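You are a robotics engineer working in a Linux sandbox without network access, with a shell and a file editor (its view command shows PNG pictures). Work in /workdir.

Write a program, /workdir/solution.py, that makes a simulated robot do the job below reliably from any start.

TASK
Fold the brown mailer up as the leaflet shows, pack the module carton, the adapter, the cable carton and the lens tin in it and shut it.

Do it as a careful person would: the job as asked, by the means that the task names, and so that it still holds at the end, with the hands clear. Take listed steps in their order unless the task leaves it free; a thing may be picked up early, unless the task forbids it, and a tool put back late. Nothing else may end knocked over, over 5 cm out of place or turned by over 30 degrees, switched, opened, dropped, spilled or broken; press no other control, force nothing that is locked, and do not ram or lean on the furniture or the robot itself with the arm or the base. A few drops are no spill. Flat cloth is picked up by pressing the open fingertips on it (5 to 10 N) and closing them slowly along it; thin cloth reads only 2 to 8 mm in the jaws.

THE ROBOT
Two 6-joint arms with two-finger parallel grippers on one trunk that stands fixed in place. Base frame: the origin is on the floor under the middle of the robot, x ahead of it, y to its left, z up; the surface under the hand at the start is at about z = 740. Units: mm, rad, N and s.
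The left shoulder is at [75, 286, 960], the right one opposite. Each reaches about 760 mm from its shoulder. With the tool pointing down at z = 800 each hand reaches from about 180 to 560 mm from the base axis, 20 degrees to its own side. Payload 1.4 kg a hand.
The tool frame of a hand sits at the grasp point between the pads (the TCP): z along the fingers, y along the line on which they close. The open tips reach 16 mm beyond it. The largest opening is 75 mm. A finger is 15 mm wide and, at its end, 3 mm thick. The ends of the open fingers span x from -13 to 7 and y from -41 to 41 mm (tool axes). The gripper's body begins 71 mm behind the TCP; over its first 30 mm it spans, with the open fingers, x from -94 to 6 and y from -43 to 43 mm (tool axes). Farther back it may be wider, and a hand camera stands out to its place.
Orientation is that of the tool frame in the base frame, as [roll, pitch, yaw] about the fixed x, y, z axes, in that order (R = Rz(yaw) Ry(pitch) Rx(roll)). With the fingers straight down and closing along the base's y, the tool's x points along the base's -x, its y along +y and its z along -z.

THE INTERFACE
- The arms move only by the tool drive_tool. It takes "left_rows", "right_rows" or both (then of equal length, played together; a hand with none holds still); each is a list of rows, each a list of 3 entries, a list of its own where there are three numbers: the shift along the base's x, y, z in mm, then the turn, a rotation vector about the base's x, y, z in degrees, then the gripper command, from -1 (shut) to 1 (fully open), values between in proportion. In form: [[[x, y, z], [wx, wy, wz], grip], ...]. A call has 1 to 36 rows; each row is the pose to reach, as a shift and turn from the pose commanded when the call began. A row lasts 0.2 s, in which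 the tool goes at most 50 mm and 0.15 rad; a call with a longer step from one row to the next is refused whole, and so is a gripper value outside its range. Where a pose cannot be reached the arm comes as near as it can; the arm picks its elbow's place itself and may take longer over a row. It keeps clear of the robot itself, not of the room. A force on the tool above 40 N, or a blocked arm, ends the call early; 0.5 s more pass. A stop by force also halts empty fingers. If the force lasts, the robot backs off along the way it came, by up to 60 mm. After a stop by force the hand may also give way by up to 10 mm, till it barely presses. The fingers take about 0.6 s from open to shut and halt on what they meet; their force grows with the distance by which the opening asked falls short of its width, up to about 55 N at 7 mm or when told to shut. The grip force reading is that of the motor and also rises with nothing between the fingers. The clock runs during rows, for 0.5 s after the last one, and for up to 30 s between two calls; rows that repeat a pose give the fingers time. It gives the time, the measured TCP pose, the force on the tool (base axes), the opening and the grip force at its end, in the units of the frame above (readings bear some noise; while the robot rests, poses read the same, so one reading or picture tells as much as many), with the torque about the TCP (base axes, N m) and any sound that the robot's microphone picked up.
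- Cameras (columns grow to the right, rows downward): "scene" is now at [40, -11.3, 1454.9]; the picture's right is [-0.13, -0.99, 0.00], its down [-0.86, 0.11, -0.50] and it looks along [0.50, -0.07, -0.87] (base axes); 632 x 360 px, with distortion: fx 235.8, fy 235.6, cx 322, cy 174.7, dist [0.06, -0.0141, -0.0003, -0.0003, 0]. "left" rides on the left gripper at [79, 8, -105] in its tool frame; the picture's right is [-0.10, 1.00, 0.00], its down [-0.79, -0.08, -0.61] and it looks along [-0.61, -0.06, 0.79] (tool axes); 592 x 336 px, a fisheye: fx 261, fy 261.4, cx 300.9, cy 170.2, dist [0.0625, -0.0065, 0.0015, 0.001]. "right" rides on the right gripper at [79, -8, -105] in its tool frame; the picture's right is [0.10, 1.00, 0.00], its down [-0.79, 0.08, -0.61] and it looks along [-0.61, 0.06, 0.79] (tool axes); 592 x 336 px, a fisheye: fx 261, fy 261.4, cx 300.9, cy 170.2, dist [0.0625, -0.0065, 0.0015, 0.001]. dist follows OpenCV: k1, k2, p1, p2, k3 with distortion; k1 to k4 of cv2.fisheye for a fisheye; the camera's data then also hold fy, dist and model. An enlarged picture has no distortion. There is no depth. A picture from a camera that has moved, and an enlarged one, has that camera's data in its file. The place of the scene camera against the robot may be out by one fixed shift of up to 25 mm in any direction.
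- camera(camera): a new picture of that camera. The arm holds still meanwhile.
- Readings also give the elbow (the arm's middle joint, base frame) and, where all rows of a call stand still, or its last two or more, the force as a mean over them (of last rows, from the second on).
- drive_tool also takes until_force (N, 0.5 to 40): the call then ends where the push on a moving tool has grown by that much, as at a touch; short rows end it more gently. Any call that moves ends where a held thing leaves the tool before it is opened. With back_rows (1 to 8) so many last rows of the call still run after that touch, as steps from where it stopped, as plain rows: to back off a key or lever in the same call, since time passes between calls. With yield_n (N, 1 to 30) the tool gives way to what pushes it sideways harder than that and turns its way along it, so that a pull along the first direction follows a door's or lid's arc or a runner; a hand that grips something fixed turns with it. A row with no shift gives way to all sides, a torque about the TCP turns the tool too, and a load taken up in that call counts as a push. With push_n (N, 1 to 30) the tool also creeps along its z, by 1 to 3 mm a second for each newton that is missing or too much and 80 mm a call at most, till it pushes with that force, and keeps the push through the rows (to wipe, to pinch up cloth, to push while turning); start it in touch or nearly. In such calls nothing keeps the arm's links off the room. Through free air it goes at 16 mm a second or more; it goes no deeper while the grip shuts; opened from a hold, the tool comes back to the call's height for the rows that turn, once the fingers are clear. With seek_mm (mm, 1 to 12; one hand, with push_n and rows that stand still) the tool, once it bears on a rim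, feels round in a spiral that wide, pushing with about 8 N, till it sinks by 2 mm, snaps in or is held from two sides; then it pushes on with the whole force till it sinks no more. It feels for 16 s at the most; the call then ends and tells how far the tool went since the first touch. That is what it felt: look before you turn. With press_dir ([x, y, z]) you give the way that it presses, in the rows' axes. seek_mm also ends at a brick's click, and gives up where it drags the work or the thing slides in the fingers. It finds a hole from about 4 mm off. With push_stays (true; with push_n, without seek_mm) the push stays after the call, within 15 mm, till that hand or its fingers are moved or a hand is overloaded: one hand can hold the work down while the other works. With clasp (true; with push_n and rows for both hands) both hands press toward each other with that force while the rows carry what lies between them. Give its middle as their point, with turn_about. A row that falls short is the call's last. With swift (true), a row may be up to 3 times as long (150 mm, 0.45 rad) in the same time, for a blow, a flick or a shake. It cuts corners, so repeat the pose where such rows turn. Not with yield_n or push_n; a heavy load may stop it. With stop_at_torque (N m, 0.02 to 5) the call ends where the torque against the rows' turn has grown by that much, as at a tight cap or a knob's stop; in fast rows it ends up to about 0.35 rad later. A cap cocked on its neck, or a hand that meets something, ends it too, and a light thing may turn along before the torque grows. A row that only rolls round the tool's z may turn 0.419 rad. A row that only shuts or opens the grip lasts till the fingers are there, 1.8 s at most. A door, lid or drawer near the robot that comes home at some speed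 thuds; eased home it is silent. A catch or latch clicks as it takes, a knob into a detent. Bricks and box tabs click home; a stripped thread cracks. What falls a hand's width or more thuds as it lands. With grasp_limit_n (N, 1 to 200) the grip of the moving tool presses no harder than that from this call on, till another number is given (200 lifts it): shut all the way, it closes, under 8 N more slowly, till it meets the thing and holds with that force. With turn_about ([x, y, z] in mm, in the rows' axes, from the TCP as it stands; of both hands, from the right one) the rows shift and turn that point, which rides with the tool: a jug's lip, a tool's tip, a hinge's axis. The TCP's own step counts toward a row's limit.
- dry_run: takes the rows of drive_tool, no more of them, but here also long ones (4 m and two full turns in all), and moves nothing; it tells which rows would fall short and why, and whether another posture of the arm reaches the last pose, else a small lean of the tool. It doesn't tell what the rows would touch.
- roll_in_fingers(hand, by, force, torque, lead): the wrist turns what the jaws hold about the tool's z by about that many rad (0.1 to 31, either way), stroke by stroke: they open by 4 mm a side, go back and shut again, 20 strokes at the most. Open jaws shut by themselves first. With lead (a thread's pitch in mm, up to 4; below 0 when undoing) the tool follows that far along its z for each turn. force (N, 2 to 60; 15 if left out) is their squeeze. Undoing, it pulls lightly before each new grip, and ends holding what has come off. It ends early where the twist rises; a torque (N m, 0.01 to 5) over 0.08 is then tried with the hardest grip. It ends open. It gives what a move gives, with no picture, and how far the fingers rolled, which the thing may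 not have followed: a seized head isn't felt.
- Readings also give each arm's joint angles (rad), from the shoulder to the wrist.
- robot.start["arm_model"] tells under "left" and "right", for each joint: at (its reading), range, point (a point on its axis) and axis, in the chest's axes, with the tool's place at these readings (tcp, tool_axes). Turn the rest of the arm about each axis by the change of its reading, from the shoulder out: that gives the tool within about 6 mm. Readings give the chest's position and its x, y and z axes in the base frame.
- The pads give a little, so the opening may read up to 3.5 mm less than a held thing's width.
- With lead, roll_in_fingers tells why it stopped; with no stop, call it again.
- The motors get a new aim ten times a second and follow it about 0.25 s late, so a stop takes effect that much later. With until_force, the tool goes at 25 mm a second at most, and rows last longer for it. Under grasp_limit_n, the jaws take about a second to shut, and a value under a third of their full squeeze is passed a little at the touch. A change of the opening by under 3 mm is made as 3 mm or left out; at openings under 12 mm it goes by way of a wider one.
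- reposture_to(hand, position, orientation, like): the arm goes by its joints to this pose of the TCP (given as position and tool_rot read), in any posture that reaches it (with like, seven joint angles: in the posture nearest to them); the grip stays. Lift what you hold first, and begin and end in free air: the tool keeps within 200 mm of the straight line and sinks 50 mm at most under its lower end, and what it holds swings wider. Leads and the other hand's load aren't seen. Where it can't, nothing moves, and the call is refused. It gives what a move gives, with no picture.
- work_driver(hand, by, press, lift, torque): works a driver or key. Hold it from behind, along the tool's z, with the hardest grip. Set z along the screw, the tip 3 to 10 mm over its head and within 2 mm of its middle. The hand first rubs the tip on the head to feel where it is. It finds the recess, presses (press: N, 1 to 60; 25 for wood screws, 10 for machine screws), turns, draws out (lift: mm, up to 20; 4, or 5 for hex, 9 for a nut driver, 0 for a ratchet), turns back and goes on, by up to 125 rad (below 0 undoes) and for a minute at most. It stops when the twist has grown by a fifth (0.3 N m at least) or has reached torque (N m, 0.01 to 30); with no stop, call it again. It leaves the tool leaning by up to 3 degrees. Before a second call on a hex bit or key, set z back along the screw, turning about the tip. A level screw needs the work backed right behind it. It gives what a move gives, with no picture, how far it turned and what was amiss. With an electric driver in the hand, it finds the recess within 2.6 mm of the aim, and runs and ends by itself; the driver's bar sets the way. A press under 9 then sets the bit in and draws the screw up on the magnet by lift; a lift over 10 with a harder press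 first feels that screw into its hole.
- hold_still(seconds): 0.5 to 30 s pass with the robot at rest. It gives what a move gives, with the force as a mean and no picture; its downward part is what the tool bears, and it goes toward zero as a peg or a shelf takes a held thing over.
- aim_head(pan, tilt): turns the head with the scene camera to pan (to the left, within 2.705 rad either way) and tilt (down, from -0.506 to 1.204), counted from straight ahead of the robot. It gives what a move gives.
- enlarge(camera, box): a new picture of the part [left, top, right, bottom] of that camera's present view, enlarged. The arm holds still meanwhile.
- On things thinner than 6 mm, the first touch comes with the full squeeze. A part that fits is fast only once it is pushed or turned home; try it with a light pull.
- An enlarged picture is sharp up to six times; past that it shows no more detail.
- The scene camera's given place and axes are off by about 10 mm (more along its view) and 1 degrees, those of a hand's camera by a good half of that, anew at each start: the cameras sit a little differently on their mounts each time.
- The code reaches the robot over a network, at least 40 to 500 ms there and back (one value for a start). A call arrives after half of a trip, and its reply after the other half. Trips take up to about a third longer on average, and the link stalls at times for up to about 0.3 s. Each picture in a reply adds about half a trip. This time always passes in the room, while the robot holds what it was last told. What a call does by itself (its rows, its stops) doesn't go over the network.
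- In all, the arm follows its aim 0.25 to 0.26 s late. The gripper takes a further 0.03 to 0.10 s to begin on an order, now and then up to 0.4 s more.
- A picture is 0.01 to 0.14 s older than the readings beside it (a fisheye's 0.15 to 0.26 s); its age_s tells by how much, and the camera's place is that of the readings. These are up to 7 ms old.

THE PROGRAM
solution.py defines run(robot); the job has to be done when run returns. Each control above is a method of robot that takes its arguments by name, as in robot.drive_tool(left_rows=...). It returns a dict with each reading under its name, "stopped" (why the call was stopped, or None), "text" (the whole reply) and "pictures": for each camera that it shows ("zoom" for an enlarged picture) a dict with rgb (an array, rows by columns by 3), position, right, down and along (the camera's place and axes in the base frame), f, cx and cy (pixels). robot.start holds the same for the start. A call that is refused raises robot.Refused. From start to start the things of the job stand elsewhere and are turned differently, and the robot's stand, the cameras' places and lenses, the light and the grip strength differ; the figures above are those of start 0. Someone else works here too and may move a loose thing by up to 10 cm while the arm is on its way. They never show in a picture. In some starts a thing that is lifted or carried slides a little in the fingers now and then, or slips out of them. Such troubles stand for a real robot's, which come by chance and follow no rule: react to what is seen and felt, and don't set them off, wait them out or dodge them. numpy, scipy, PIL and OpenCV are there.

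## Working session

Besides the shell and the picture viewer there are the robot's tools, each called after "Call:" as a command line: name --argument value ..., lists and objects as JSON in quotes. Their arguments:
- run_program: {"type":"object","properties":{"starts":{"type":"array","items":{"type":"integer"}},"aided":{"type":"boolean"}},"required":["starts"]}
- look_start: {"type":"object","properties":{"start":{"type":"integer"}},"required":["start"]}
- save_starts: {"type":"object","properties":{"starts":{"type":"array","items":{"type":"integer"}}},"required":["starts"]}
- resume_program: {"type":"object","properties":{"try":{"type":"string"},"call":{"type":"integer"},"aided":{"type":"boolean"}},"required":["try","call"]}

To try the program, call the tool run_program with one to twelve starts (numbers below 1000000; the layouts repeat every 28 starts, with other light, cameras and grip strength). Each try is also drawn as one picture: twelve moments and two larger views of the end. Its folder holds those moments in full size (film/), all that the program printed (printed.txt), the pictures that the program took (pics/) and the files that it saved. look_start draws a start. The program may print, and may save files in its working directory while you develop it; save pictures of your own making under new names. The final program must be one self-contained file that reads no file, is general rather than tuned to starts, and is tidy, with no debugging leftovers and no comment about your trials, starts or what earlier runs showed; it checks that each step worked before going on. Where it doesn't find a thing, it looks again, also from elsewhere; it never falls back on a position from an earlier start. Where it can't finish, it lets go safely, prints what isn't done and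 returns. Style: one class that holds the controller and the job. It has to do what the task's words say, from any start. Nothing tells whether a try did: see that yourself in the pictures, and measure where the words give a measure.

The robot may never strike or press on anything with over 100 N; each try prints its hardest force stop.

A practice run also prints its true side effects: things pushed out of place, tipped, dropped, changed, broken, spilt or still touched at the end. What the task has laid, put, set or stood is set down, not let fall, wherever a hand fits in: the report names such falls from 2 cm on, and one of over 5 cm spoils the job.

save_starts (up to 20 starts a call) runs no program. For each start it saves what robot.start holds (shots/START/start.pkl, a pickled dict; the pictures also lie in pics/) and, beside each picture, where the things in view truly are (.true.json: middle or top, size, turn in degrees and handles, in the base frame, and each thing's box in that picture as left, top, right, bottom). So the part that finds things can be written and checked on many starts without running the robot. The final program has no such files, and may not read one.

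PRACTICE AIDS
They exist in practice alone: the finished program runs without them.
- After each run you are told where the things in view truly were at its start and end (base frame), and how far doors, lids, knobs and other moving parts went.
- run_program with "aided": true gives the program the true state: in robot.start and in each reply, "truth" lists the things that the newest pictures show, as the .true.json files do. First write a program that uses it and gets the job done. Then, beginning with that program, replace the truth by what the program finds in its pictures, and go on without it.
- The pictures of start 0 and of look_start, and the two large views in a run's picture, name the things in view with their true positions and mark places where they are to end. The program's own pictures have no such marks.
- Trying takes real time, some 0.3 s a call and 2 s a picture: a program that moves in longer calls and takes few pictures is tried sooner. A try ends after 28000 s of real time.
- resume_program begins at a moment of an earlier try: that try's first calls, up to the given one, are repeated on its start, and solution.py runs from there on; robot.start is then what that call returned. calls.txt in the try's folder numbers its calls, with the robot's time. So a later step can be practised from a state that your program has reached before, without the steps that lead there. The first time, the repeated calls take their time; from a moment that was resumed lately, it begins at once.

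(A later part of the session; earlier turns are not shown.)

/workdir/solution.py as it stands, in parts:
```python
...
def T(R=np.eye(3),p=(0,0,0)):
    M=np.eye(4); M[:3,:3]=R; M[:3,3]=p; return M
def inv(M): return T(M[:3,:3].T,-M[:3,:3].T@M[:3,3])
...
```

View /workdir/tmp/a.png

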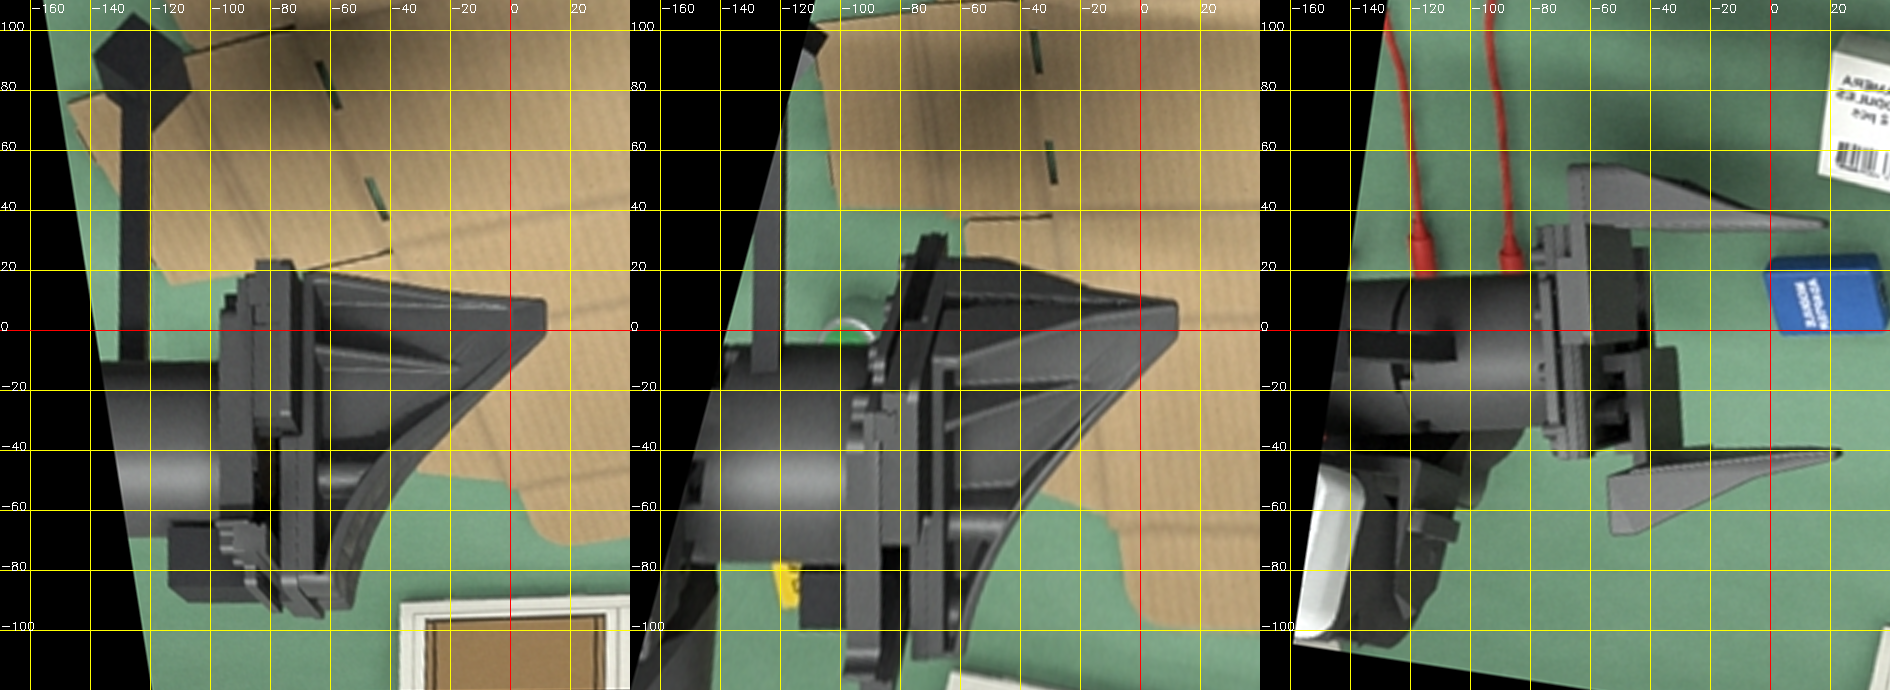

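```bash
cd /workdir; mkdir -p src; cat > src/a_head.py <<'E'
"""Folds a roll-end mailer from its flat blank, packs four things in it and shuts it.

Lengths are in mm and angles in degrees, but for joint angles and rotation vectors (rad).
A pose is a 4x4 matrix. A hand's pose is that of its fingertips. The mailer's frame has its
origin in the middle of the floor panel, u along the front wall, v toward the lid and w up.
"""
from collections import namedtuple

import cv2
import numpy as np
from scipy.optimize import least_squares
from scipy.spatial.transform import Rotation

HANDS = ("left", "right")
SIDE = {"left": -1, "right": 1}
JOINTS = [0, 1, 3, 4, 5, 6]
TIP = 16.0
LAG = np.radians([0.2, 0.45, 0.45, 0.45, 0.4, 0.35])
STIFFNESS = np.array([80.0, 80.0, 80.0, 10.0, 10.0, 10.0])
CARD = 3.0

HALF_OUTLINE = [
    (0, -102.8), (5.5, -104.3), (9.5, -108.3), (11, -113.8), (95, -113.8), (95, -112.2),
    (121.6, -110.3), (146.3, -96.3), (146.3, -63), (142.8, -59.3), (142.8, -58), (156.2, -58),
    (156.2, -53.8), (218, -50.8), (218, -41), (220.8, -38.5), (220.8, -21), (218, -18.5),
    (218, 18.5), (220.8, 21), (220.8, 38.5), (218, 41), (218, 50.8), (156.2, 53.8), (156.2, 58),
    (142.8, 58), (142.8, 59.3), (146.3, 63), (146.3, 96.5), (121.6, 110.6), (95, 112.5),
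    (95, 114.7), (87.3, 114.7), (87.3, 117.3), (94.8, 118.4), (102.8, 122.2), (110.6, 128.2),
    (120.2, 138.6), (127.4, 148.8), (135.6, 163.4), (135.6, 200.6), (87.3, 217.8), (87.3, 224.2),
    (82.3, 224.2), (82.3, 254), (80.6, 263), (76, 270), (69.6, 274.4), (61, 276.2)]
OUTLINE = np.array(HALF_OUTLINE + [(-u, v) for u, v in HALF_OUTLINE[:0:-1]], float)

Arm = namedtuple("Arm", "at limits points axes tip")
View = namedtuple("View", "rgb pose focal centre dist model")


class Trouble(Exception):
    """A step cannot be done."""


# ---------------------------------------------------------------- poses

def turn(vector):
    return cv2.Rodrigues(np.asarray(vector, float))[0]


def turn_vector(rotation):
    return Rotation.from_matrix(rotation).as_rotvec()


def rot_x(degrees):
    return turn([np.radians(degrees), 0, 0])


def rot_y(degrees):
    return turn([0, np.radians(degrees), 0])


def rot_z(degrees):
    return turn([0, 0, np.radians(degrees)])


def pose(rotation=np.eye(3), at=(0, 0, 0)):
    matrix = np.eye(4)
    matrix[:3, :3], matrix[:3, 3] = rotation, at
    return matrix


def invert(matrix):
    return pose(matrix[:3, :3].T, -matrix[:3, :3].T @ matrix[:3, 3])


def carry(matrix, points):
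    return np.asarray(points, float) @ matrix[:3, :3].T + matrix[:3, 3]


def nudge(six):
    return pose(turn(six[3:6]), six[:3])


def gap_between(start, end):
    """Shift and rotation vector that lead from one pose to another."""
    return end[:3, 3] - start[:3, 3], turn_vector(end[:3, :3] @ start[:3, :3].T)


def blend(start, end, share):
    shift, spin = gap_between(start, end)
    return pose(turn(spin * share) @ start[:3, :3], start[:3, 3] + shift * share)


def squared(matrix):
    left, _, right = np.linalg.svd(matrix)
    return left @ right


def unit(vector):
    vector = np.asarray(vector, float)
    return vector / (np.linalg.norm(vector, axis=-1, keepdims=True) + 1e-12)


def heading(matrix):
    return np.degrees(np.arctan2(matrix[1, 0], matrix[0, 0]))


def wrap(degrees):
    return (degrees + 180) % 360 - 180


def aim(along, camera_side):
    """Hand rotation with the fingers along one direction and the camera toward another."""
    z = unit(along)
    y = unit(np.cross(z, camera_side))
    return np.column_stack([np.cross(y, z), y, z])


# ---------------------------------------------------------------- arms

def make_arm(model, chest):
    tool = pose(squared(np.array(model["tool_axes"]).T), np.add(model["tcp"], chest))
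    return Arm(np.array(model["at"])[JOINTS], np.array(model["range"])[JOINTS],
               np.array(model["point"])[JOINTS] + chest, unit(np.array(model["axis"])[JOINTS]),
               tool @ pose(at=(0, 0, TIP)))


def chain(arm, angles):
    """Fingertip pose, and a point on and the direction of each joint's axis."""
    link, points, axes = np.eye(4), np.empty((6, 3)), np.empty((6, 3))
    for i in range(6):
        points[i], axes[i] = carry(link, arm.points[i]), link[:3, :3] @ arm.axes[i]
        rotation = turn(arm.axes[i] * (angles[i] - arm.at[i]))
        link = link @ pose(rotation, arm.points[i] - rotation @ arm.points[i])
    return link @ arm.tip, points, axes


def forward(arm, angles):
    return chain(arm, angles)[0]


def jacobian(arm, angles):
    tip, points, axes = chain(arm, angles)
    return tip, np.vstack([np.cross(axes, tip[:3, 3] - points).T, axes.T])


def inverse(arm, goal, angles, margin=0.03):
    """Joint angles near the given ones that reach the goal, or None."""
    weight = np.array([1, 1, 1, 200, 200, 200.0])
    low, high = arm.limits[:, 0] + margin, arm.limits[:, 1] - margin
    for _ in range(40):
        tip, jac = jacobian(arm, angles)
        error = np.concatenate(gap_between(tip, goal)) * weight
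        if np.abs(error).max() < 0.05:
            return angles
        jac = jac * weight[:, None]
        step = np.linalg.solve(jac.T @ jac + 25 * np.eye(6), jac.T @ error)
        angles = np.clip(angles + step * min(1, 0.4 / np.abs(step).max()), low, high)
    return None


# ---------------------------------------------------------------- pictures

def make_view(picture):
    axes = squared(np.array([picture["right"], picture["down"], picture["along"]], float).T)
    return View(picture["rgb"], pose(axes, picture["position"]),
                np.array([picture["f"], picture.get("fy", picture["f"])]),
                np.array([picture["cx"], picture["cy"]]), picture.get("dist"), picture.get("model"))


def project(view, points, camera=None):
    """Pixels of points in the base frame."""
    local = carry(invert(view.pose if camera is None else camera), points)
    k = view.dist
    if view.model == "fisheye":
        radius = np.hypot(local[..., 0], local[..., 1]) + 1e-9
        t = np.arctan2(radius, local[..., 2])
        bent = t * (1 + t**2 * (k[0] + t**2 * (k[1] + t**2 * (k[2] + t**2 * k[3]))))
        flat = local[..., :2] * (bent / radius)[..., None]
    else:
        flat = local[..., :2] / np.maximum(local[..., 2:], 1e-3)
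        if view.model:
            r2 = np.minimum((flat**2).sum(-1, keepdims=True), 4)
            flat = flat * (1 + k[0] * r2 + k[1] * r2**2 + k[4] * r2**3)
    return flat * view.focal + view.centre


def sample(image, pixels):
    pixels = np.clip(pixels, -1e4, 1e4).astype(np.float32)
    return cv2.remap(image, pixels[..., 0], pixels[..., 1], cv2.INTER_LINEAR)


def top_view(view, corner, size, step, height):
    """The picture laid on a level plane; rows run along x and columns along y."""
    x, y = np.meshgrid(np.arange(0, size[0], step), np.arange(0, size[1], step), indexing="ij")
    grid = np.stack([x + corner[0], y + corner[1], np.full(x.shape, height)], -1)
    return sample(view.rgb, project(view, grid))


def card_map(rgb):
    """+1 on brown card, -1 on the green mat, 0 elsewhere."""
    r, g, b = np.moveaxis(rgb.astype(np.float32), -1, 0)
    total = r + g + b + 30
    brown = ((r - g) / total > 0.015) & ((g - b) / total > 0.02) & (b > 0.35 * r) & (total > 150)
    green = ((g - r) / total > 0.03) & (g > b) & (total > 110)
    return brown.astype(np.float32) - green


def outline_marks(polygon, step=5.0):
    """Points along an anticlockwise outline, with its direction and outward normal there."""
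    points, along = [], []
    for start, end in zip(polygon, np.roll(polygon, -1, 0)):
        length = np.linalg.norm(end - start)
        if length >= 7:
            count = max(1, int((length - 3) / step))
            shares = (1.5 + (length - 3) * (np.arange(count) + 0.5) / count) / length
            points += [start + (end - start) * share for share in shares]
            along += [(end - start) / length] * count
    points, along = np.array(points), np.array(along)
    zero = np.zeros(len(points))
    return np.c_[points, zero], np.c_[along, zero], np.c_[along[:, 1], -along[:, 0], zero]


def find_card_edges(view, points, along, outward, reach):
    """Looks across each expected edge for a step from card to mat."""
    pixels = project(view, points)
    tangent = project(view, points + along) - pixels
    normal = unit(np.c_[tangent[:, 1], -tangent[:, 0]])
    normal *= np.sign((normal * (project(view, points + outward) - pixels)).sum(1))[:, None]
    steps = np.arange(-reach - 4, reach + 4.01, 0.5)
    image = cv2.GaussianBlur(view.rgb.astype(np.float32), (0, 0), 0.7)
    strip = sample(image, pixels[:, None] + normal[:, None] * steps[None, :, None])
    kind = card_map(strip)
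    fall = strip[:, 6:-10, 0] - strip[:, 10:-6, 0]
    score = fall / (strip[:, 6:-10, 0] + 20) * (kind[:, 2:-14] > 0) * (kind[:, 16:] < 0)
    rows, best = np.arange(len(points)), score.argmax(1)
    found = (score[rows, best] > 0.05) & (best > 0) & (best < score.shape[1] - 1)
    best = np.clip(best, 1, score.shape[1] - 2)
    a, b, c = (fall[rows, best + k] for k in (-1, 0, 1))
    offset = steps[8:-8][best] + 0.5 * np.clip(0.5 * (a - c) / np.minimum(a - 2 * b + c, -1e-6), -1, 1)
    return found, (pixels + normal * offset[:, None])[found], normal[found]


def blank_marks(blank):
    points, along, outward = outline_marks(OUTLINE)
    return (carry(blank, points + (0, 0, CARD / 2)), along @ blank[:3, :3].T,
            outward @ blank[:3, :3].T)


def locate_camera(view, blank):
    """The camera's pose as the flat blank shows it, with the covariance of that; or None."""
    points, along, outward = blank_marks(blank)
    kind = cv2.GaussianBlur(card_map(view.rgb), (0, 0), 2)
    probes = np.stack([points - 7 * outward, points + 7 * outward])
    swings = np.radians(np.arange(-7.5, 7.6, 1.25))

    def contrast(camera):
        inside, outside = sample(kind, project(view, probes, camera))
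        return (np.maximum(inside, 0) * np.maximum(-outside, 0)).sum()

    view = view._replace(pose=max((view.pose @ pose(turn([a, b, c])) for a in swings for b in swings
                                   for c in swings[2:-2:2]), key=contrast))
    for reach in np.array([14, 10, 6, 3, 3]) * max(1, view.focal[0] / 400):
        found, pixels, normal = find_card_edges(view, points, along, outward, round(reach))
        if found.sum() < 50:
            return None

        def misfit(six):
            seen = project(view, points[found], view.pose @ nudge(six))
            return np.r_[((seen - pixels) * normal).sum(1), six[:3] * 0.03, six[3:] * 6]

        fit = least_squares(misfit, np.zeros(6), loss="cauchy", f_scale=max(0.5, reach / 6),
                            x_scale=[1, 1, 1, 0.01, 0.01, 0.01])
        view = view._replace(pose=view.pose @ nudge(fit.x))
    if np.median(np.abs(fit.fun)) > 0.5:
        return None
    return view.pose, np.linalg.inv(fit.jac.T @ fit.jac + 1e-6 * np.eye(6))


E
cat > src/b_ctl.py <<'E'
class Packer:
    """The controller of both arms and the job."""

    def __init__(self, robot):
        self.robot = robot
        self.reading = robot.start
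        chest = np.array(robot.start["chest position"])
        self.arms = {h: make_arm(robot.start["arm_model"][h], chest) for h in HANDS}
        self.offset = {h: np.zeros(6) for h in HANDS}
        self.mount = {h: invert(self.read_pose(h)) @ make_view(robot.start["pictures"][h]).pose
                      for h in HANDS}
        self.head_fix = np.eye(4)
        self.table = 740.0
        self.box = None
        self.grip = {h: 1.0 for h in HANDS}
        self.sent, self.wanted, self.push, self.lead = {}, {}, {}, {}
        for hand in HANDS:
            self.forget_aim(hand)

    # ------------------------------------------------------------ moving

    def read_angles(self, hand):
        return np.array(self.reading[hand + "_joint angles"])[JOINTS]

    def read_pose(self, hand):
        rotation = Rotation.from_euler("xyz", self.reading[hand + "_tool_rot"]).as_matrix()
        return pose(rotation, self.reading[hand + "_position"]) @ pose(at=(0, 0, TIP))

    def actual(self, hand):
        """Where the fingertips are, by the calibrated arm."""
        return forward(self.arms[hand], self.read_angles(hand) + self.offset[hand])

    def goal(self, hand):
        """Where the fingertips were last sent."""
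        return forward(self.arms[hand], self.wanted[hand] + self.offset[hand])

    def forget_aim(self, hand):
        self.wanted[hand] = self.read_angles(hand)
        self.sent[hand] = forward(self.arms[hand], self.wanted[hand])
        self.push[hand], self.lead[hand] = np.zeros(3), np.zeros(6)

    def solve(self, hand, goal, near=None, margin=0.03):
        """Joint readings at which the fingertips are truly at the goal, or None."""
        arm, offset = self.arms[hand], self.offset[hand]
        arm = arm._replace(at=arm.at - offset)
        return inverse(arm, goal, self.wanted[hand] if near is None else near, margin)

    def plan(self, ways, speed):
        """Rows of (joint angles, push, grip) for each hand, through the ways' stations in step."""
        rows = {h: [] for h in ways}
        state = {h: (self.goal(h), self.push[h], self.grip[h]) for h in ways}
        angles = dict(self.wanted)
        for index in range(max(len(way) for way in ways.values())):
            ends, count = {}, 1
            for hand, way in ways.items():
                station = way[min(index, len(way) - 1)]
                start, push, grip = state[hand]
                ends[hand] = (station.get("pose", start), np.array(station.get("push", push), float),
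                              station.get("grip", grip))
                shift, spin = gap_between(start, ends[hand][0])
                need = (np.linalg.norm(shift) + 2 * np.linalg.norm(ends[hand][1] - push)) / speed
                need = max(need, np.linalg.norm(spin) / min(0.11, 0.012 * speed),
                           station.get("rows", 3 * abs(ends[hand][2] - grip) / 2))
                count = max(count, int(np.ceil(need - 1e-6)))
            for hand in ways:
                (start, push, grip), (end, end_push, end_grip) = state[hand], ends[hand]
                for share in np.arange(1, count + 1) / count:
                    angles[hand] = self.solve(hand, blend(start, end, share), angles[hand])
                    if angles[hand] is None:
                        raise Trouble(f"the {hand} hand cannot reach {np.round(end[:3, 3])}")
                    rows[hand].append((angles[hand], push + (end_push - push) * share,
                                       grip + (end_grip - grip) * share))
                state[hand] = ends[hand]
        return rows

    def command(self, hand, angles, push):
        """The pose to ask for: it leads the joints' friction and winds them up for the push."""
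        arm = self.arms[hand]
        self.lead[hand] = np.clip(self.lead[hand] + 3 * (angles - self.wanted[hand]), -LAG, LAG)
        self.wanted[hand], self.push[hand] = angles, push
        wind_up = jacobian(arm, angles)[1][:3].T @ push / 1000 / STIFFNESS
        asked = np.clip(angles + self.lead[hand] + wind_up, arm.limits[:, 0] + 0.015,
                        arm.limits[:, 1] - 0.015)
        return forward(arm, asked)

    def move(self, speed=30.0, **ways):
        """Leads hands through stations, at `speed` mm a row. A station is a dict that may give
        a pose, a push (N, base axes) to exert there, a grip and a least number of rows."""
        rows = self.plan(ways, speed)
        asked = {}
        for hand in ways:
            asked[hand] = [(self.command(hand, angles, push), grip) for angles, push, grip in rows[hand]]
        self.send(asked)

    def send(self, asked, **options):
        back = pose(at=(0, 0, -TIP))
        count = len(next(iter(asked.values())))
        for first in range(0, count, 36):
            for hand, rows in asked.items():
                origin, table = self.sent[hand] @ back, []
                for tip, grip in rows[first:first + 36]:
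                    shift, spin = gap_between(origin, tip @ back)
                    table.append([shift.tolist(), np.degrees(spin).tolist(), float(np.clip(grip, -1, 1))])
                options[hand + "_rows"] = table
                self.sent[hand], self.grip[hand] = tip, grip
            self.reading = self.robot.drive_tool(**options)
            if self.reading["stopped"] or "out of reach" in self.reading["text"]:
                for hand in asked:
                    self.forget_aim(hand)
                raise Trouble("a move was cut short: " + self.reading["text"])

    def settle(self, *hands, within=1.0):
        """Trims the command of free hands until they read what was wanted."""
        for _ in range(3):
            asked = {}
            for hand in hands:
                shift, spin = gap_between(self.actual(hand), self.goal(hand))
                if np.linalg.norm(shift) > within:
                    sent = self.sent[hand]
                    asked[hand] = [(pose(sent[:3, :3], sent[:3, 3] + 0.8 * shift), self.grip[hand])]
            if not asked:
                return
            self.send(asked)

    def park(self, *hands):
        """Lifts the hands and takes them out of the head camera's way."""
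        ways = {}
        for hand in hands or HANDS:
            now = self.goal(hand)
            aside = pose(aim((0, 0, -1), (-1, 0, 0)), (250, -SIDE[hand] * 400, self.table + 220))
            high = blend(now, aside, 0.3)
            high[2, 3] = max(high[2, 3], self.table + 150)
            ways[hand] = [dict(pose=high, push=(0, 0, 0)), dict(pose=aside)]
        self.move(speed=40, **ways)

    # ------------------------------------------------------------ looking

    def look(self, camera="scene"):
        view = make_view(self.robot.camera(camera=camera)["pictures"][camera])
        if camera == "scene":
            self.scene = view
            return view._replace(pose=view.pose @ self.head_fix)
        return view._replace(pose=self.actual(camera) @ self.mount[camera])

    def zoom(self, points):
        """An enlarged head picture that holds the points."""
        pixels = project(self.scene, points, self.scene.pose @ self.head_fix)
        height, width = self.scene.rgb.shape[:2]
        middle = (pixels.min(0) + pixels.max(0)) / 2
        half = np.array([width, height]) / 2 * np.clip((np.ptp(pixels, axis=0) / (width, height)).max(), 1 / 6, 1)
        middle = np.clip(middle, half, (width, height) - half)
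        box = [int(round(edge)) for edge in np.r_[middle - half, middle + half]]
        view = make_view(self.robot.enlarge(camera="scene", box=box)["pictures"]["zoom"])
        return view._replace(pose=view.pose @ self.head_fix)

    def search_blank(self):
        """The flat blank's rough pose, by matching its shape anywhere on the table."""
        step, corner, half = 4.0, (-100, -800), 75
        kind = card_map(top_view(self.look(), corner, (1300, 1600), step, self.table))
        best = (0, None)
        for yaw in range(0, 360, 3):
            corners = carry(pose(rot_z(yaw)), np.c_[OUTLINE, 0 * OUTLINE[:, 0]])
            shape = np.zeros((2 * half + 1,) * 2, np.float32)
            cv2.fillPoly(shape, [np.int32(np.round(corners[:, 1::-1] / step)) + half], 1)
            area = shape.sum()
            shape = 2 * shape - cv2.dilate(shape, np.ones((11, 11)))
            score = cv2.matchTemplate(np.maximum(kind, 0), shape, cv2.TM_CCORR) / area
            cell = np.array(np.unravel_index(score.argmax(), score.shape))
            if score.max() > best[0]:
                at = (cell + half) * step + corner
                best = (score.max(), pose(rot_z(yaw), (*at, self.table + CARD / 2)))
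        return best[1] if best[0] > 0.55 else None

    def around_blank(self, margin=25):
        rim = OUTLINE + margin * unit(OUTLINE - (0, 60))
        return carry(self.box, np.c_[rim, 0 * rim[:, 0]])

    def calibrate(self):
        """Finds the joints' zero errors and the cameras' seats from views of the flat blank."""
        head = self.zoom(self.around_blank(45))
        head_seen = locate_camera(head, self.box)
        if head_seen is None:
            raise Trouble("the flat mailer cannot be made out")
        seen = {h: [] for h in HANDS}
        middle = carry(self.box, (0, 50, 0))
        # ahead, outward, height, yaw, lean forward, lean inward
        for x, y, z, yaw, ahead, inward in [
                (-60, 150, 130, 20, 0, 0), (-40, 130, 90, 75, 15, 30), (-90, 150, 80, -15, 30, 35),
                (-70, 190, 110, 40, -15, 5), (20, 210, 90, 100, 25, 10), (-120, 140, 100, 10, 25, -12),
                (-40, 170, 70, 60, -5, 45), (-50, 140, 80, -30, 5, 15)]:
            ways = {}
            for hand in HANDS:
                s = SIDE[hand]
                rotation = rot_x(s * inward) @ rot_y(-ahead) @ rot_z(s * yaw) @ aim((0, 0, -1), (-1, 0, 0))
                at = np.array([min(middle[0], 470) + x, 0.5 * middle[1] - s * y, self.table + z])
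                for _ in range(8):
                    try:
                        way = [dict(pose=pose(rotation, at))]
                        if self.solve(hand, way[0]["pose"], margin=0.12) is not None:
                            self.plan({hand: way}, 30)
                            ways[hand] = way
                            break
                    except Trouble:
                        pass
                    at += (-10, -s * 15, 0)
            if ways:
                self.move(**{h: way + [dict(rows=1)] for h, way in ways.items()})
            for hand in ways:
                found = locate_camera(self.look(hand), self.box)
                if found is not None:
                    seen[hand].append((self.read_angles(hand), *found))
        if min(len(views) for views in seen.values()) < 4:
            raise Trouble("the hands' cameras do not see the flat mailer")
        self.fit_calibration(seen, head.pose, head_seen[0])

    def fit_calibration(self, seen, head_read, head_seen):
        spread = np.r_[([0.025] * 6 + [4] * 3 + [0.01] * 3) * 2, 30, 30, 2, 0.05]
        play = np.diag([0.8] * 3 + [0.003] * 3) ** 2
        whiten = {h: [np.linalg.inv(np.linalg.cholesky(cov + play)) for _, _, cov in seen[h]] for h in HANDS}

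        def world(x):
            blank = pose(turn([0, 0, x[27]]) @ self.box[:3, :3], self.box[:3, 3] + x[24:27])
            return blank @ invert(self.box)

        def misfit(x):
            parts = [x / spread]
            for hand, own in zip(HANDS, (x[:12], x[12:24])):
                for (angles, camera, _), weight in zip(seen[hand], whiten[hand]):
                    model = forward(self.arms[hand], angles + own[:6]) @ self.mount[hand] @ nudge(own[6:])
                    error = invert(world(x) @ camera) @ model
                    parts.append(weight @ np.r_[error[:3, 3], turn_vector(error[:3, :3])])
            return np.concatenate(parts)

        fit = least_squares(misfit, np.zeros(28), x_scale=spread, loss="soft_l1", f_scale=2)
        for hand, own in zip(HANDS, (fit.x[:12], fit.x[12:24])):
            self.offset[hand], self.mount[hand] = own[:6], self.mount[hand] @ nudge(own[6:])
        self.head_fix = invert(head_read) @ world(fit.x) @ head_seen
        self.box = world(fit.x) @ self.box
        self.table = self.box[2, 3] - CARD / 2
        self.note("calibration", [len(seen[h]) for h in HANDS], np.degrees(self.offset["left"]), np.degrees(self.offset["right"]), fit.x[6:9], fit.x[18:21], fit.fun[28:].std(), self.box[:3, 3], heading(self.box))

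    def get_ready(self):
        self.park()
        for pan, tilt in [(0, 1.0), (0.4, 0.9), (-0.4, 0.9)]:
            self.reading = self.robot.aim_head(pan=pan, tilt=tilt)
            self.box = self.search_blank()
            if self.box is not None:
                return self.calibrate()
        raise Trouble("the flat mailer is not in sight")

E
cat > src/dev.py <<'E'
    def note(self, *a):
        print(f"[{self.robot.n}]", *[np.round(x, 2).tolist() if isinstance(x, (np.ndarray, float, np.floating)) else x for x in a])

    def mark(self, name):
        import pickle
        d = {k: v for k, v in self.__dict__.items() if k != 'robot'}
        d['reading'] = {k: v for k, v in d['reading'].items() if k != 'pictures'}
        d['arms'] = {h: tuple(a) for h, a in d['arms'].items()}
        d['scene'] = tuple(d['scene']._replace(rgb=d['scene'].rgb * 0))
        pickle.dump((self.robot.n, d), open(f'mark_{name}.pkl', 'wb'))
        print('MARK', name, 'call', self.robot.n, 'clock', self.reading.get('clock'))

    def tell(self, label='', hands=HANDS, pic=False):
        if pic: self.snap()
        t = self.robot.truth or []
        s = ' '.join(''.join(w[0] for w in x['name'].replace('lid wing','W').replace('wall top','T').replace('outer wall','O').replace('inner wall','I').split()[2:]) + f"={x['now']:.0f}" for x in sorted(t, key=lambda x: x['name']) if 'now' in x)
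        m = [x for x in t if x['name'] == 'brown mailer']
        if m: s += f" box{m[0]['centre']} {m[0]['yaw']:.0f} t{m[0]['tilt']}"
        for h in hands:
            B = invert(self.box)
            s += f" | {h[0]} at{np.round(carry(B, self.actual(h)[:3, 3]), 1).tolist()} err{np.round(B[:3,:3] @ (self.actual(h)[:3, 3] - self.goal(h)[:3, 3]), 1).tolist()} F{np.round(B[:3,:3] @ self.reading[h + '_force'],1).tolist()}"
        print(f"[{self.robot.n}] {label}: {s}".replace(', ', ','))

    def snap(self):
        return self.zoom(carry(self.box, [(-230, -130, 0), (230, -130, 0), (-150, 200, 60), (150, 200, 60)]))


class Proxy:
    def __init__(self, robot, n=0):
        self._r, self.n, self.start, self.Refused, self.truth, self.log = robot, n, robot.start, robot.Refused, robot.start.get('truth'), []
    def __getattr__(self, name):
        f = getattr(self._r, name)
        def call(**k):
            self.n += 1
            r = f(**k)
            self.truth = r.get('truth', self.truth)
            self.log.append((self.n, name, k, {a: b for a, b in r.items() if a != 'pictures'}))
            for line in r['text'].split('\n'):
                if any(w in line.lower() for w in ('sound', 'click', 'thud', 'heard', 'crack')): print(f'[{self.n}] SOUND', line)
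            return r
        return call


def run(robot):
    import pickle, base64, zlib, traceback, time
    t0 = time.time()
    if STATE:
        n, d = pickle.loads(zlib.decompress(base64.b64decode(STATE)))
        p = Packer.__new__(Packer); p.__dict__.update(d); p.robot = Proxy(robot, n)
        p.arms = {h: Arm(*a) for h, a in p.arms.items()}; p.scene = View(*p.scene)
    else:
        p = Packer(Proxy(robot))
    try:
        experiment(p)
    except Exception:
        print(traceback.format_exc()[-1800:])
    pickle.dump(p.robot.log, open('log.pkl', 'wb'))
    print('real time', round(time.time() - t0), 'cpu', round(time.process_time()))
E
cat > build.py <<'E'
"""build.py EXPERIMENT [RUN MARK]: dev solution.py (and core.py for offline use)"""
import sys,glob,base64,zlib,pickle
src=''.join(open(f).read() for f in sorted(glob.glob('/workdir/src/[a-z]_*.py')))+open('/workdir/src/dev.py').read()
open('/workdir/core.py','w').write(src+'\nSTATE=None\n')
if len(sys.argv)>1:
    st=None
    if len(sys.argv)>3:
        d=glob.glob(f'/workdir/runs/{int(sys.argv[2]):03d}_*')[0]; raw=open(f'{d}/mark_{sys.argv[3]}.pkl','rb').read()
        st=base64.b64encode(zlib.compress(raw)).decode(); print('resume',d,'call',pickle.loads(raw)[0])
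    open('/workdir/solution.py','w').write(src+'\n\n'+open(sys.argv[1]).read()+f'\nSTATE={st!r}\n')
E
cat > x.py <<'E'
def experiment(p):
    p.get_ready(); p.park(); p.tell('ready',pic=True); p.mark('cal')
    B=p.box
    R=aim((0.3,0,-1),(0,-1,0))
    def st(R,at,**k): return dict(pose=B@pose(R,at),**k)
    p.move(left=[st(R,(-30,0,40),grip=-1)]); p.tell('above',['left']); p.settle('left'); p.tell('settled',['left'])
    for w in (10,4,2,0,-3,-6,-10,-15,-20,-10,0,10):
        p.move(speed=6,left=[st(R,(-30,0,w))]); p.tell(f'w{w}',['left'])
        p.note(np.degrees(p.solve('left',p.sent['left'])+p.offset['left']-p.read_angles('left')), jacobian(p.arms['left'],p.read_angles('left'))[1].T@np.r_[np.array(p.reading['left_force'])/1000,p.reading['left_moment']])
E
python3 build.py x.py
```

```text
(no output)
```

Call:
run_program --starts '[4]' --aided true

```text
start 4: the program ran to its end; ended at 64 s after 46 calls; force stops 0; side effects: none; picture: runs/006_start4/film.png
truly, at the start (base frame, mm): brown mailer middle [469.0, -13.0, 741.0], turned -95.0 degrees; module carton middle [560.0, 412.0, 752.0], turned -91.0 degrees; brown mailer inside top [473.0, -14.0, 743.0], turned -95.0 degrees; adapter middle [460.0, 298.0, 749.0], turned -128.0 degrees; cable carton middle [516.0, -383.0, 748.0], turned 75.0 degrees; lens tin middle [606.0, -279.0, 750.0], turned -121.0 degrees; brown mailer left front ear middle [395.0, 113.0, 741.0], turned to -0.0 degrees (shut 90.0, open 0.0); brown mailer left inner wall middle [486.0, 177.0, 741.0], turned to 0.0 degrees (shut 90.0, open 0.0); brown mailer left wall top middle [483.0, 146.0, 741.0], turned to 0.0 degrees (shut 90.0, open 0.0); brown mailer left outer wall middle [480.0, 114.0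, 741.0], turned to -0.0 degrees (shut 90.0, open 0.0); brown mailer front wall middle [384.0, -6.0, 741.0], turned to 0.0 degrees (shut 90.0, open 0.0); brown mailer left back ear middle [563.0, 98.0, 741.0], turned to 0.0 degrees (shut 90.0, open 0.0); brown mailer back wall middle [554.0, -21.0, 741.0], turned to -0.0 degrees (shut 90.0, open 0.0); brown mailer right front ear middle [374.0, -125.0, 741.0], turned to -0.0 degrees (shut 90.0, open 0.0); brown mailer left lid wing middle [648.0, 79.0, 741.0], turned to 0.0 degrees (shut 90.0, open 0.0); brown mailer right inner wall middle [451.0, -204.0, 741.0], turned to 0.0 degrees (shut 90.0, open 0.0)
truly, at the end (base frame, mm): brown mailer middle [469.0, -13.0, 741.0], turned -95.0 degrees; module carton middle [560.0, 412.0, 752.0], turned -91.0 degrees; brown mailer inside top [473.0, -14.0, 743.0], turned -95.0 degrees; adapter middle [460.0, 298.0, 749.0], turned -128.0 degrees; cable carton middle [516.0, -383.0, 748.0], turned 75.0 degrees; lens tin middle [606.0, -279.0, 750.0], turned -121.0 degrees; brown mailer front wall middle [384.0, -6.0, 742.0], turned to 0.0 degrees (shut 90.0, open 0.0); brown mailer left outer wall middle [480.0, 114.0, 742.0], turned to 0.0 degrees (shut 90.0, open 0.0); brown mailer back wall middle [554.0, -21.0, 742.0], turned to 0.0 degrees (shut 90.0, open 0.0); brown mailer left front ear middle [395.0, 113.0, 742.0], turned to 0.0 degrees (shut 90.0, open 0.0); brown mailer left back ear middle [563.0, 98.0, 742.0], turned to 0.0 degrees (shut 90.0, open 0.0); brown mailer left wall top middle [483.0, 146.0, 742.0], turned to -0.0 degrees (shut 90.0, open 0.0); brown mailer left inner wall middle [486.0, 177.0, 742.0], turned to -0.0 degrees (shut 90.0, open 0.0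); brown mailer right outer wall middle [457.0, -140.0, 742.0], turned to 0.0 degrees (shut 90.0, open 0.0); brown mailer right front ear middle [374.0, -125.0, 742.0], turned to 0.0 degrees (shut 90.0, open 0.0); brown mailer lid middle [637.0, -29.0, 742.0], turned to -0.0 degrees (shut 90.0, open 0.0)
truly, parts that move: brown mailer left front ear turns from 90 (shut) to 0 (open) degrees: -0 at the start, -0 to -0 on the way, 0 at the end; brown mailer left inner wall turns from 90 (shut) to 0 (open) degrees: 0 at the start, 0 to 0 on the way, -0 at the end; brown mailer left wall top turns from 90 (shut) to 0 (open) degrees: 0 at the start, 0 to 0 on the way, -0 at the end; brown mailer left outer wall turns from 90 (shut) to 0 (open) degrees: -0 at the start, -0 to -0 on the way, 0 at the end; brown mailer front wall turns from 90 (shut) to 0 (open) degrees: 0 at the start, 0 to 0 on the way, 0 at the end; brown mailer left back ear turns from 90 (shut) to 0 (open) degrees: 0 at the start, 0 to 0 on the way, 0 at the end; brown mailer back wall turns from 90 (shut) to 0 (open) degrees: -0 at the start, -0 to -0 on the way, 0 at the end; brown mailer right front ear turns from 90 (shut) to 0 (open) degrees: -0 at the start, -0 to -0 on the way, 0 at the end
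1.0,1.7] F[0.1,-0.3,0.2]
[36] [0.0, 0.97, -0.27, -0.04, -0.25, -0.2] [0.12, -0.0, 0.07, 0.11, -0.03, 0.02]
[37] w2: bw=0 fw=0 lbe=0 lfe=0 lI=-0 lO=0 lT=-0 l=-0 rfe=-0 rO=0 box[469.0,-13.0,741.0] -95 t0 | l at[-28.4,-1.5,2.7] err[1.6,-1.5,0.7] F[-2.8,-8.9,2.4]
[37] [0.06, 0.91, -0.39, -0.04, -0.25, -0.2] [0.88, 0.87, 2.22, 2.34, -0.25, -0.07]
[38] w0: bw=0 fw=0 lbe=0 lfe=0 lI=-0 lO=0 lT=-0 l=-0 rfe=0 rO=0 box[469.0,-13.0,741.0] -95 t0 | l at[-26.9,-1.8,2.7] err[3.1,-1.8,2.7] F[-3.2,-10.3,2.5]
[38] [-0.11, 1.09, -0.28, -0.21, -0.25, -0.2] [1.06, 1.07, 2.56, 2.64, -0.3, -0.16]
[39] w-3: bw=0 fw=0 lbe=0 lfe=0 lI=-0 lO=0 lT=-0 l=-0 rfe=0 rO=0 box[469.0,-13.0,741.0] -95 t0 | l at[-28.3,-1.4,2.4] err[1.7,-1.4,5.4] F[1.1,2.0,3.4]
[39] [0.06, 1.47, -0.41, -0.46, -0.25, -0.2] [-0.03, -2.07, -1.4, -0.44, -0.16, 0.12]
[40] w-6: bw=0 fw=0 lbe=0 lfe=0 lI=-0 lO=0 lT=-0 l=-0 rfe=0 rO=0 box[469.0,-13.0,741.0] -95 t0 | l at[-27.5,-1.5,2.6] err[2.5,-1.5,8.6] F[-1.8,-3.5,4.0]
[40] [0.0, 1.64, -0.05, -0.99, -0.14, -0.2] [0.08, -1.01, 0.31, 1.1, -0.13, -0.05]
[41] w-10: bw=0 fw=0 lbe=0 lfe=0 lI=-0 lO=0 lT=-0 l=-0 rfe=0 rO=0 box[469.0,-13.0,741.0] -95 t0 | l at[-27.9,-1.3,2.6] err[2.1,-1.2,12.6] F[-1.8,-3.4,6.3]
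[41] [0.06, 2.02, 0.11, -1.52, -0.14, -0.2] [0.03, -2.18, -0.29, 1.07, -0.28, -0.02]
[42] w-15: bw=0 fw=0 lbe=0 lfe=0 lI=-0 lO=0 lT=-0 l=-0 rfe=0 rO=0 box[469.0,-13.0,741.0] -95 t0 | l at[-28.0,-0.9,2.9] err[2.0,-0.9,17.9] F[2.1,6.5,5.6]
[42] [0.18, 2.63, 0.03, -1.95, 0.15, -0.2] [-0.68, -4.06, -3.2, -1.47, -0.22, 0.21]
[43] w-20: bw=0 fw=0 lbe=0 lfe=0 lI=-0 lO=0 lT=-0 l=-0 rfe=0 rO=0 box[469.0,-13.0,741.0] -95 t0 | l at[-26.8,-2.0,2.0] err[3.3,-2.0,22.0] F[-2.5,-1.8,7.4]
[43] [0.18, 3.04, 0.02, -2.46, 0.66, -0.2] [-0.68, -2.94, -0.87, 0.82, -0.12, -0.04]
[44] w-10: bw=0 fw=0 lbe=0 lfe=0 lI=-0 lO=0 lT=-0 l=-0 rfe=0 rO=0 box[469.0,-13.0,741.0] -95 t0 | l at[-26.9,-1.5,3.1] err[3.1,-1.4,13.1] F[1.1,6.6,1.1]
[44] [0.18, 0.59, 0.37, -1.32, 0.55, -0.19] [-1.18, -1.93, -2.17, -1.58, 0.13, 0.13]
[45] w0: bw=0 fw=0 lbe=0 lfe=0 lI=-0 lO=0 lT=-0 l=-0 rfe=0 rO=0 box[469.0,-13.0,741.0] -95 t0 | l at[-25.0,0.6,6.3] err[5.0,0.6,6.3] F[1.8,7.6,-1.5]
[45] [0.0, -0.74, 1.37, -0.88, 0.38, -0.19] [-1.02, -0.92, -1.89, -1.93, 0.24, 0.04]
[46] w10: bw=0 fw=0 lbe=0 lfe=0 lI=-0 lO=0 lT=-0 l=-0 rfe=0 rO=0 box[469.0,-13.0,741.0] -95 t0 | l at[-25.4,-0.3,11.6] err[4.6,-0.3,1.6] F[2.7,9.3,-1.3]
[46] [0.0, -1.07, 0.93, -0.28, 0.38, -0.19] [-1.06, -1.37, -2.46, -2.39, 0.23, 0.12]
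real time 50 cpu 5
```

```bash
cd /workdir; head -12 runs/006_start4/printed.txt | cut -c1-260; python3 -c "
import pickle
L=pickle.load(open('runs/006_start4/log.pkl','rb'))
print(L[-4][3]['text']); print([ (t['name'],t.get('now')) for t in L[-4][3]['truth']])"
```

```text
[28] calibration [8, 8] [0.1, -0.33, 0.28, -3.01, -0.79, -0.56] [-0.56, -0.09, 0.1, -1.95, 0.23, 3.4] [7.28, 2.46, 12.16] [-1.2, -2.62, -3.44] 0.71 [479.2, -15.29, 741.5] -95.52
[30] ready: lfe=-0 lI=0 rfe=-0 rI=0 rO=-0 rT=0 box[469.0,-13.0,741.0] -95 t0 | l at[-394.0,-271.2,218.4] err[-2.7,-3.1,-0.1] F[-2.6,3.0,1.8] | r at[404.8,-195.5,216.6] err[-0.2,-4.3,-1.9] F[-0.3,2.8,0.7]
MARK cal call 30 clock 43.7
[31] above: bw=-0 fw=0 lbe=0 lfe=-0 lI=0 lO=-0 lT=0 l=-0 rbe=0 rO=-0 box[469.0,-13.0,741.0] -95 t0 | l at[-29.3,-4.8,41.4] err[0.7,-4.8,1.4] F[-3.5,-8.9,0.8]
[34] settled: bw=-0 fw=0 lbe=0 lfe=-0 lI=0 lO=-0 lT=0 l=-0 rfe=-0 rO=-0 box[469.0,-13.0,741.0] -95 t0 | l at[-28.9,0.2,38.5] err[1.1,0.2,-1.5] F[0.2,-2.2,-0.4]
[35] w10: bw=-0 fw=0 lbe=0 lfe=-0 lI=0 lO=-0 lT=0 l=-0 rfe=-0 rO=-0 box[469.0,-13.0,741.0] -95 t0 | l at[-27.8,-1.4,9.9] err[2.2,-1.3,-0.1] F[0.1,0.8,0.6]
[35] [0.0, 0.76, -0.25, 0.04, -0.25, -0.2] [-0.11, -0.43, -0.35, -0.16, 0.06, -0.01]
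[36] w4: bw=-0 fw=0 lbe=0 lfe=-0 lI=0 lO=-0 lT=0 l=-0 rfe=-0 rO=-0 box[469.0,-13.0,741.0] -95 t0 | l at[-27.7,-1.0,5.7] err[2.3,-1.0,1.7] F[0.1,-0.3,0.2]
[36] [0.0, 0.97, -0.27, -0.04, -0.25, -0.2] [0.12, -0.0, 0.07, 0.11, -0.03, 0.02]
[37] w2: bw=0 fw=0 lbe=0 lfe=0 lI=-0 lO=0 lT=-0 l=-0 rfe=-0 rO=0 box[469.0,-13.0,741.0] -95 t0 | l at[-28.4,-1.5,2.7] err[1.6,-1.5,0.7] F[-2.8,-8.9,2.4]
[37] [0.06, 0.91, -0.39, -0.04, -0.25, -0.2] [0.88, 0.87, 2.22, 2.34, -0.25, -0.07]
[38] w0: bw=0 fw=0 lbe=0 lfe=0 lI=-0 lO=0 lT=-0 l=-0 rfe=0 rO=0 box[469.0,-13.0,741.0] -95 t0 | l at[-26.9,-1.8,2.7] err[3.1,-1.8,2.7] F[-3.2,-10.3,2.5]
clock: 60.5
left_position: [470.9, 24.4, 757.3]
left_tool_rot: [-2.866, -0.054, 3.065]
left_force: [-1.5, 2.7, 7.4]
left_moment: [0.07, -0.04, -0.01]
left_finger_gap: 0.0
left_gripper_force: 39.8
left_joint angles: [0.466, 1.262, 0.0, 0.756, 1.066, 1.295, 0.405]
left_elbow: [302.9, 178.1, 1040.0]
right_position: [240.0, -397.9, 975.6]
right_tool_rot: [3.124, -0.04, -3.073]
right_force: [1.3, 0.3, 0.4]
right_moment: [-0.02, 0.01, -0.03]
right_finger_gap: 75.0
right_gripper_force: 0.0
right_joint angles: [-0.4, -0.07, 0.0, 1.918, 1.337, 1.573, -0.466]
right_elbow: [62.1, -300.9, 1223.0]
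left joints allow a turn about the tool's z of: [2.443, -1.571]
chest position: [0.0, 0.0, 960.3]
chest axes: [[1.0, 0.0, 0.0001], [0.0, 1.0, 0.0], [-0.0001, 0.0, 1.0]]
head pan, tilt: [-0.002, 1.0]
[('brown mailer', None), ('module carton', None), ('brown mailer inside', None), ('adapter', None), ('cable carton', None), ('lens tin', None), ('brown mailer front wall', 0.0), ('brown mailer left outer wall', 0.0), ('brown mailer back wall', 0.0), ('brown mailer left front ear', 0.0), ('brown mailer left back ear', 0.0), ('brown mailer left wall top', -0.0), ('brown mailer left inner wall', -0.0), ('brown mailer right outer wall', 0.0), ('brown mailer right front ear', 0.0), ('brown mailer lid', -0.0)]
```

```bash
cd /workdir; cat > x.py <<'E'
def experiment(p):
    B=p.box
    def st(R,at,push=None,**k):
        if push is not None: k['push']=B[:3,:3]@np.array(push,float)
        return dict(pose=B@pose(R,at),**k)
    RL=aim((0.6,0.1,-1),(-1,0,0))
    RR=aim((-0.0,0.25,-1),(1,0,0))
    p.move(left=[st(RL,(-70,10,50),grip=1),st(RL,(-70,10,12))],right=[st(RR,(50,-125,50),grip=-1),st(RR,(50,-125,12))])
    p.move(speed=5,left=[st(RL,(-70,10,4)),st(RL,(-70,10,4),push=(0,0,-8))],right=[st(RR,(50,-125,-1),push=(0,0,-1))])
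    p.tell('down',pic=True); p.mark('down')
    p.move(speed=3,right=[st(RR,(50,-116,-1)),st(RR,(50,-116,-1),push=(0,3,-1))]); p.tell('edge',['right'],pic=True)
    for a in (5,10,15,20,30):
        r=np.radians(a)
        p.move(speed=3,right=[st(RR,(50,-56.5-57.3*np.cos(r)-2.5,-1+57.3*np.sin(r)),push=(0,3,0))]); p.tell(f'a{a}',['right'],pic=a in(10,30))
    p.move(speed=5,right=[st(RR,(50,-130,20),push=(0,0,0))]); p.tell(f'off',['right'],pic=True)
    p.reading=p.robot.hold_still(seconds=5); p.tell('wait',[])
    p.mark('off')
E
python3 build.py x.py 6 cal
```

```text
resume /workdir/runs/006_start4 call 30
```

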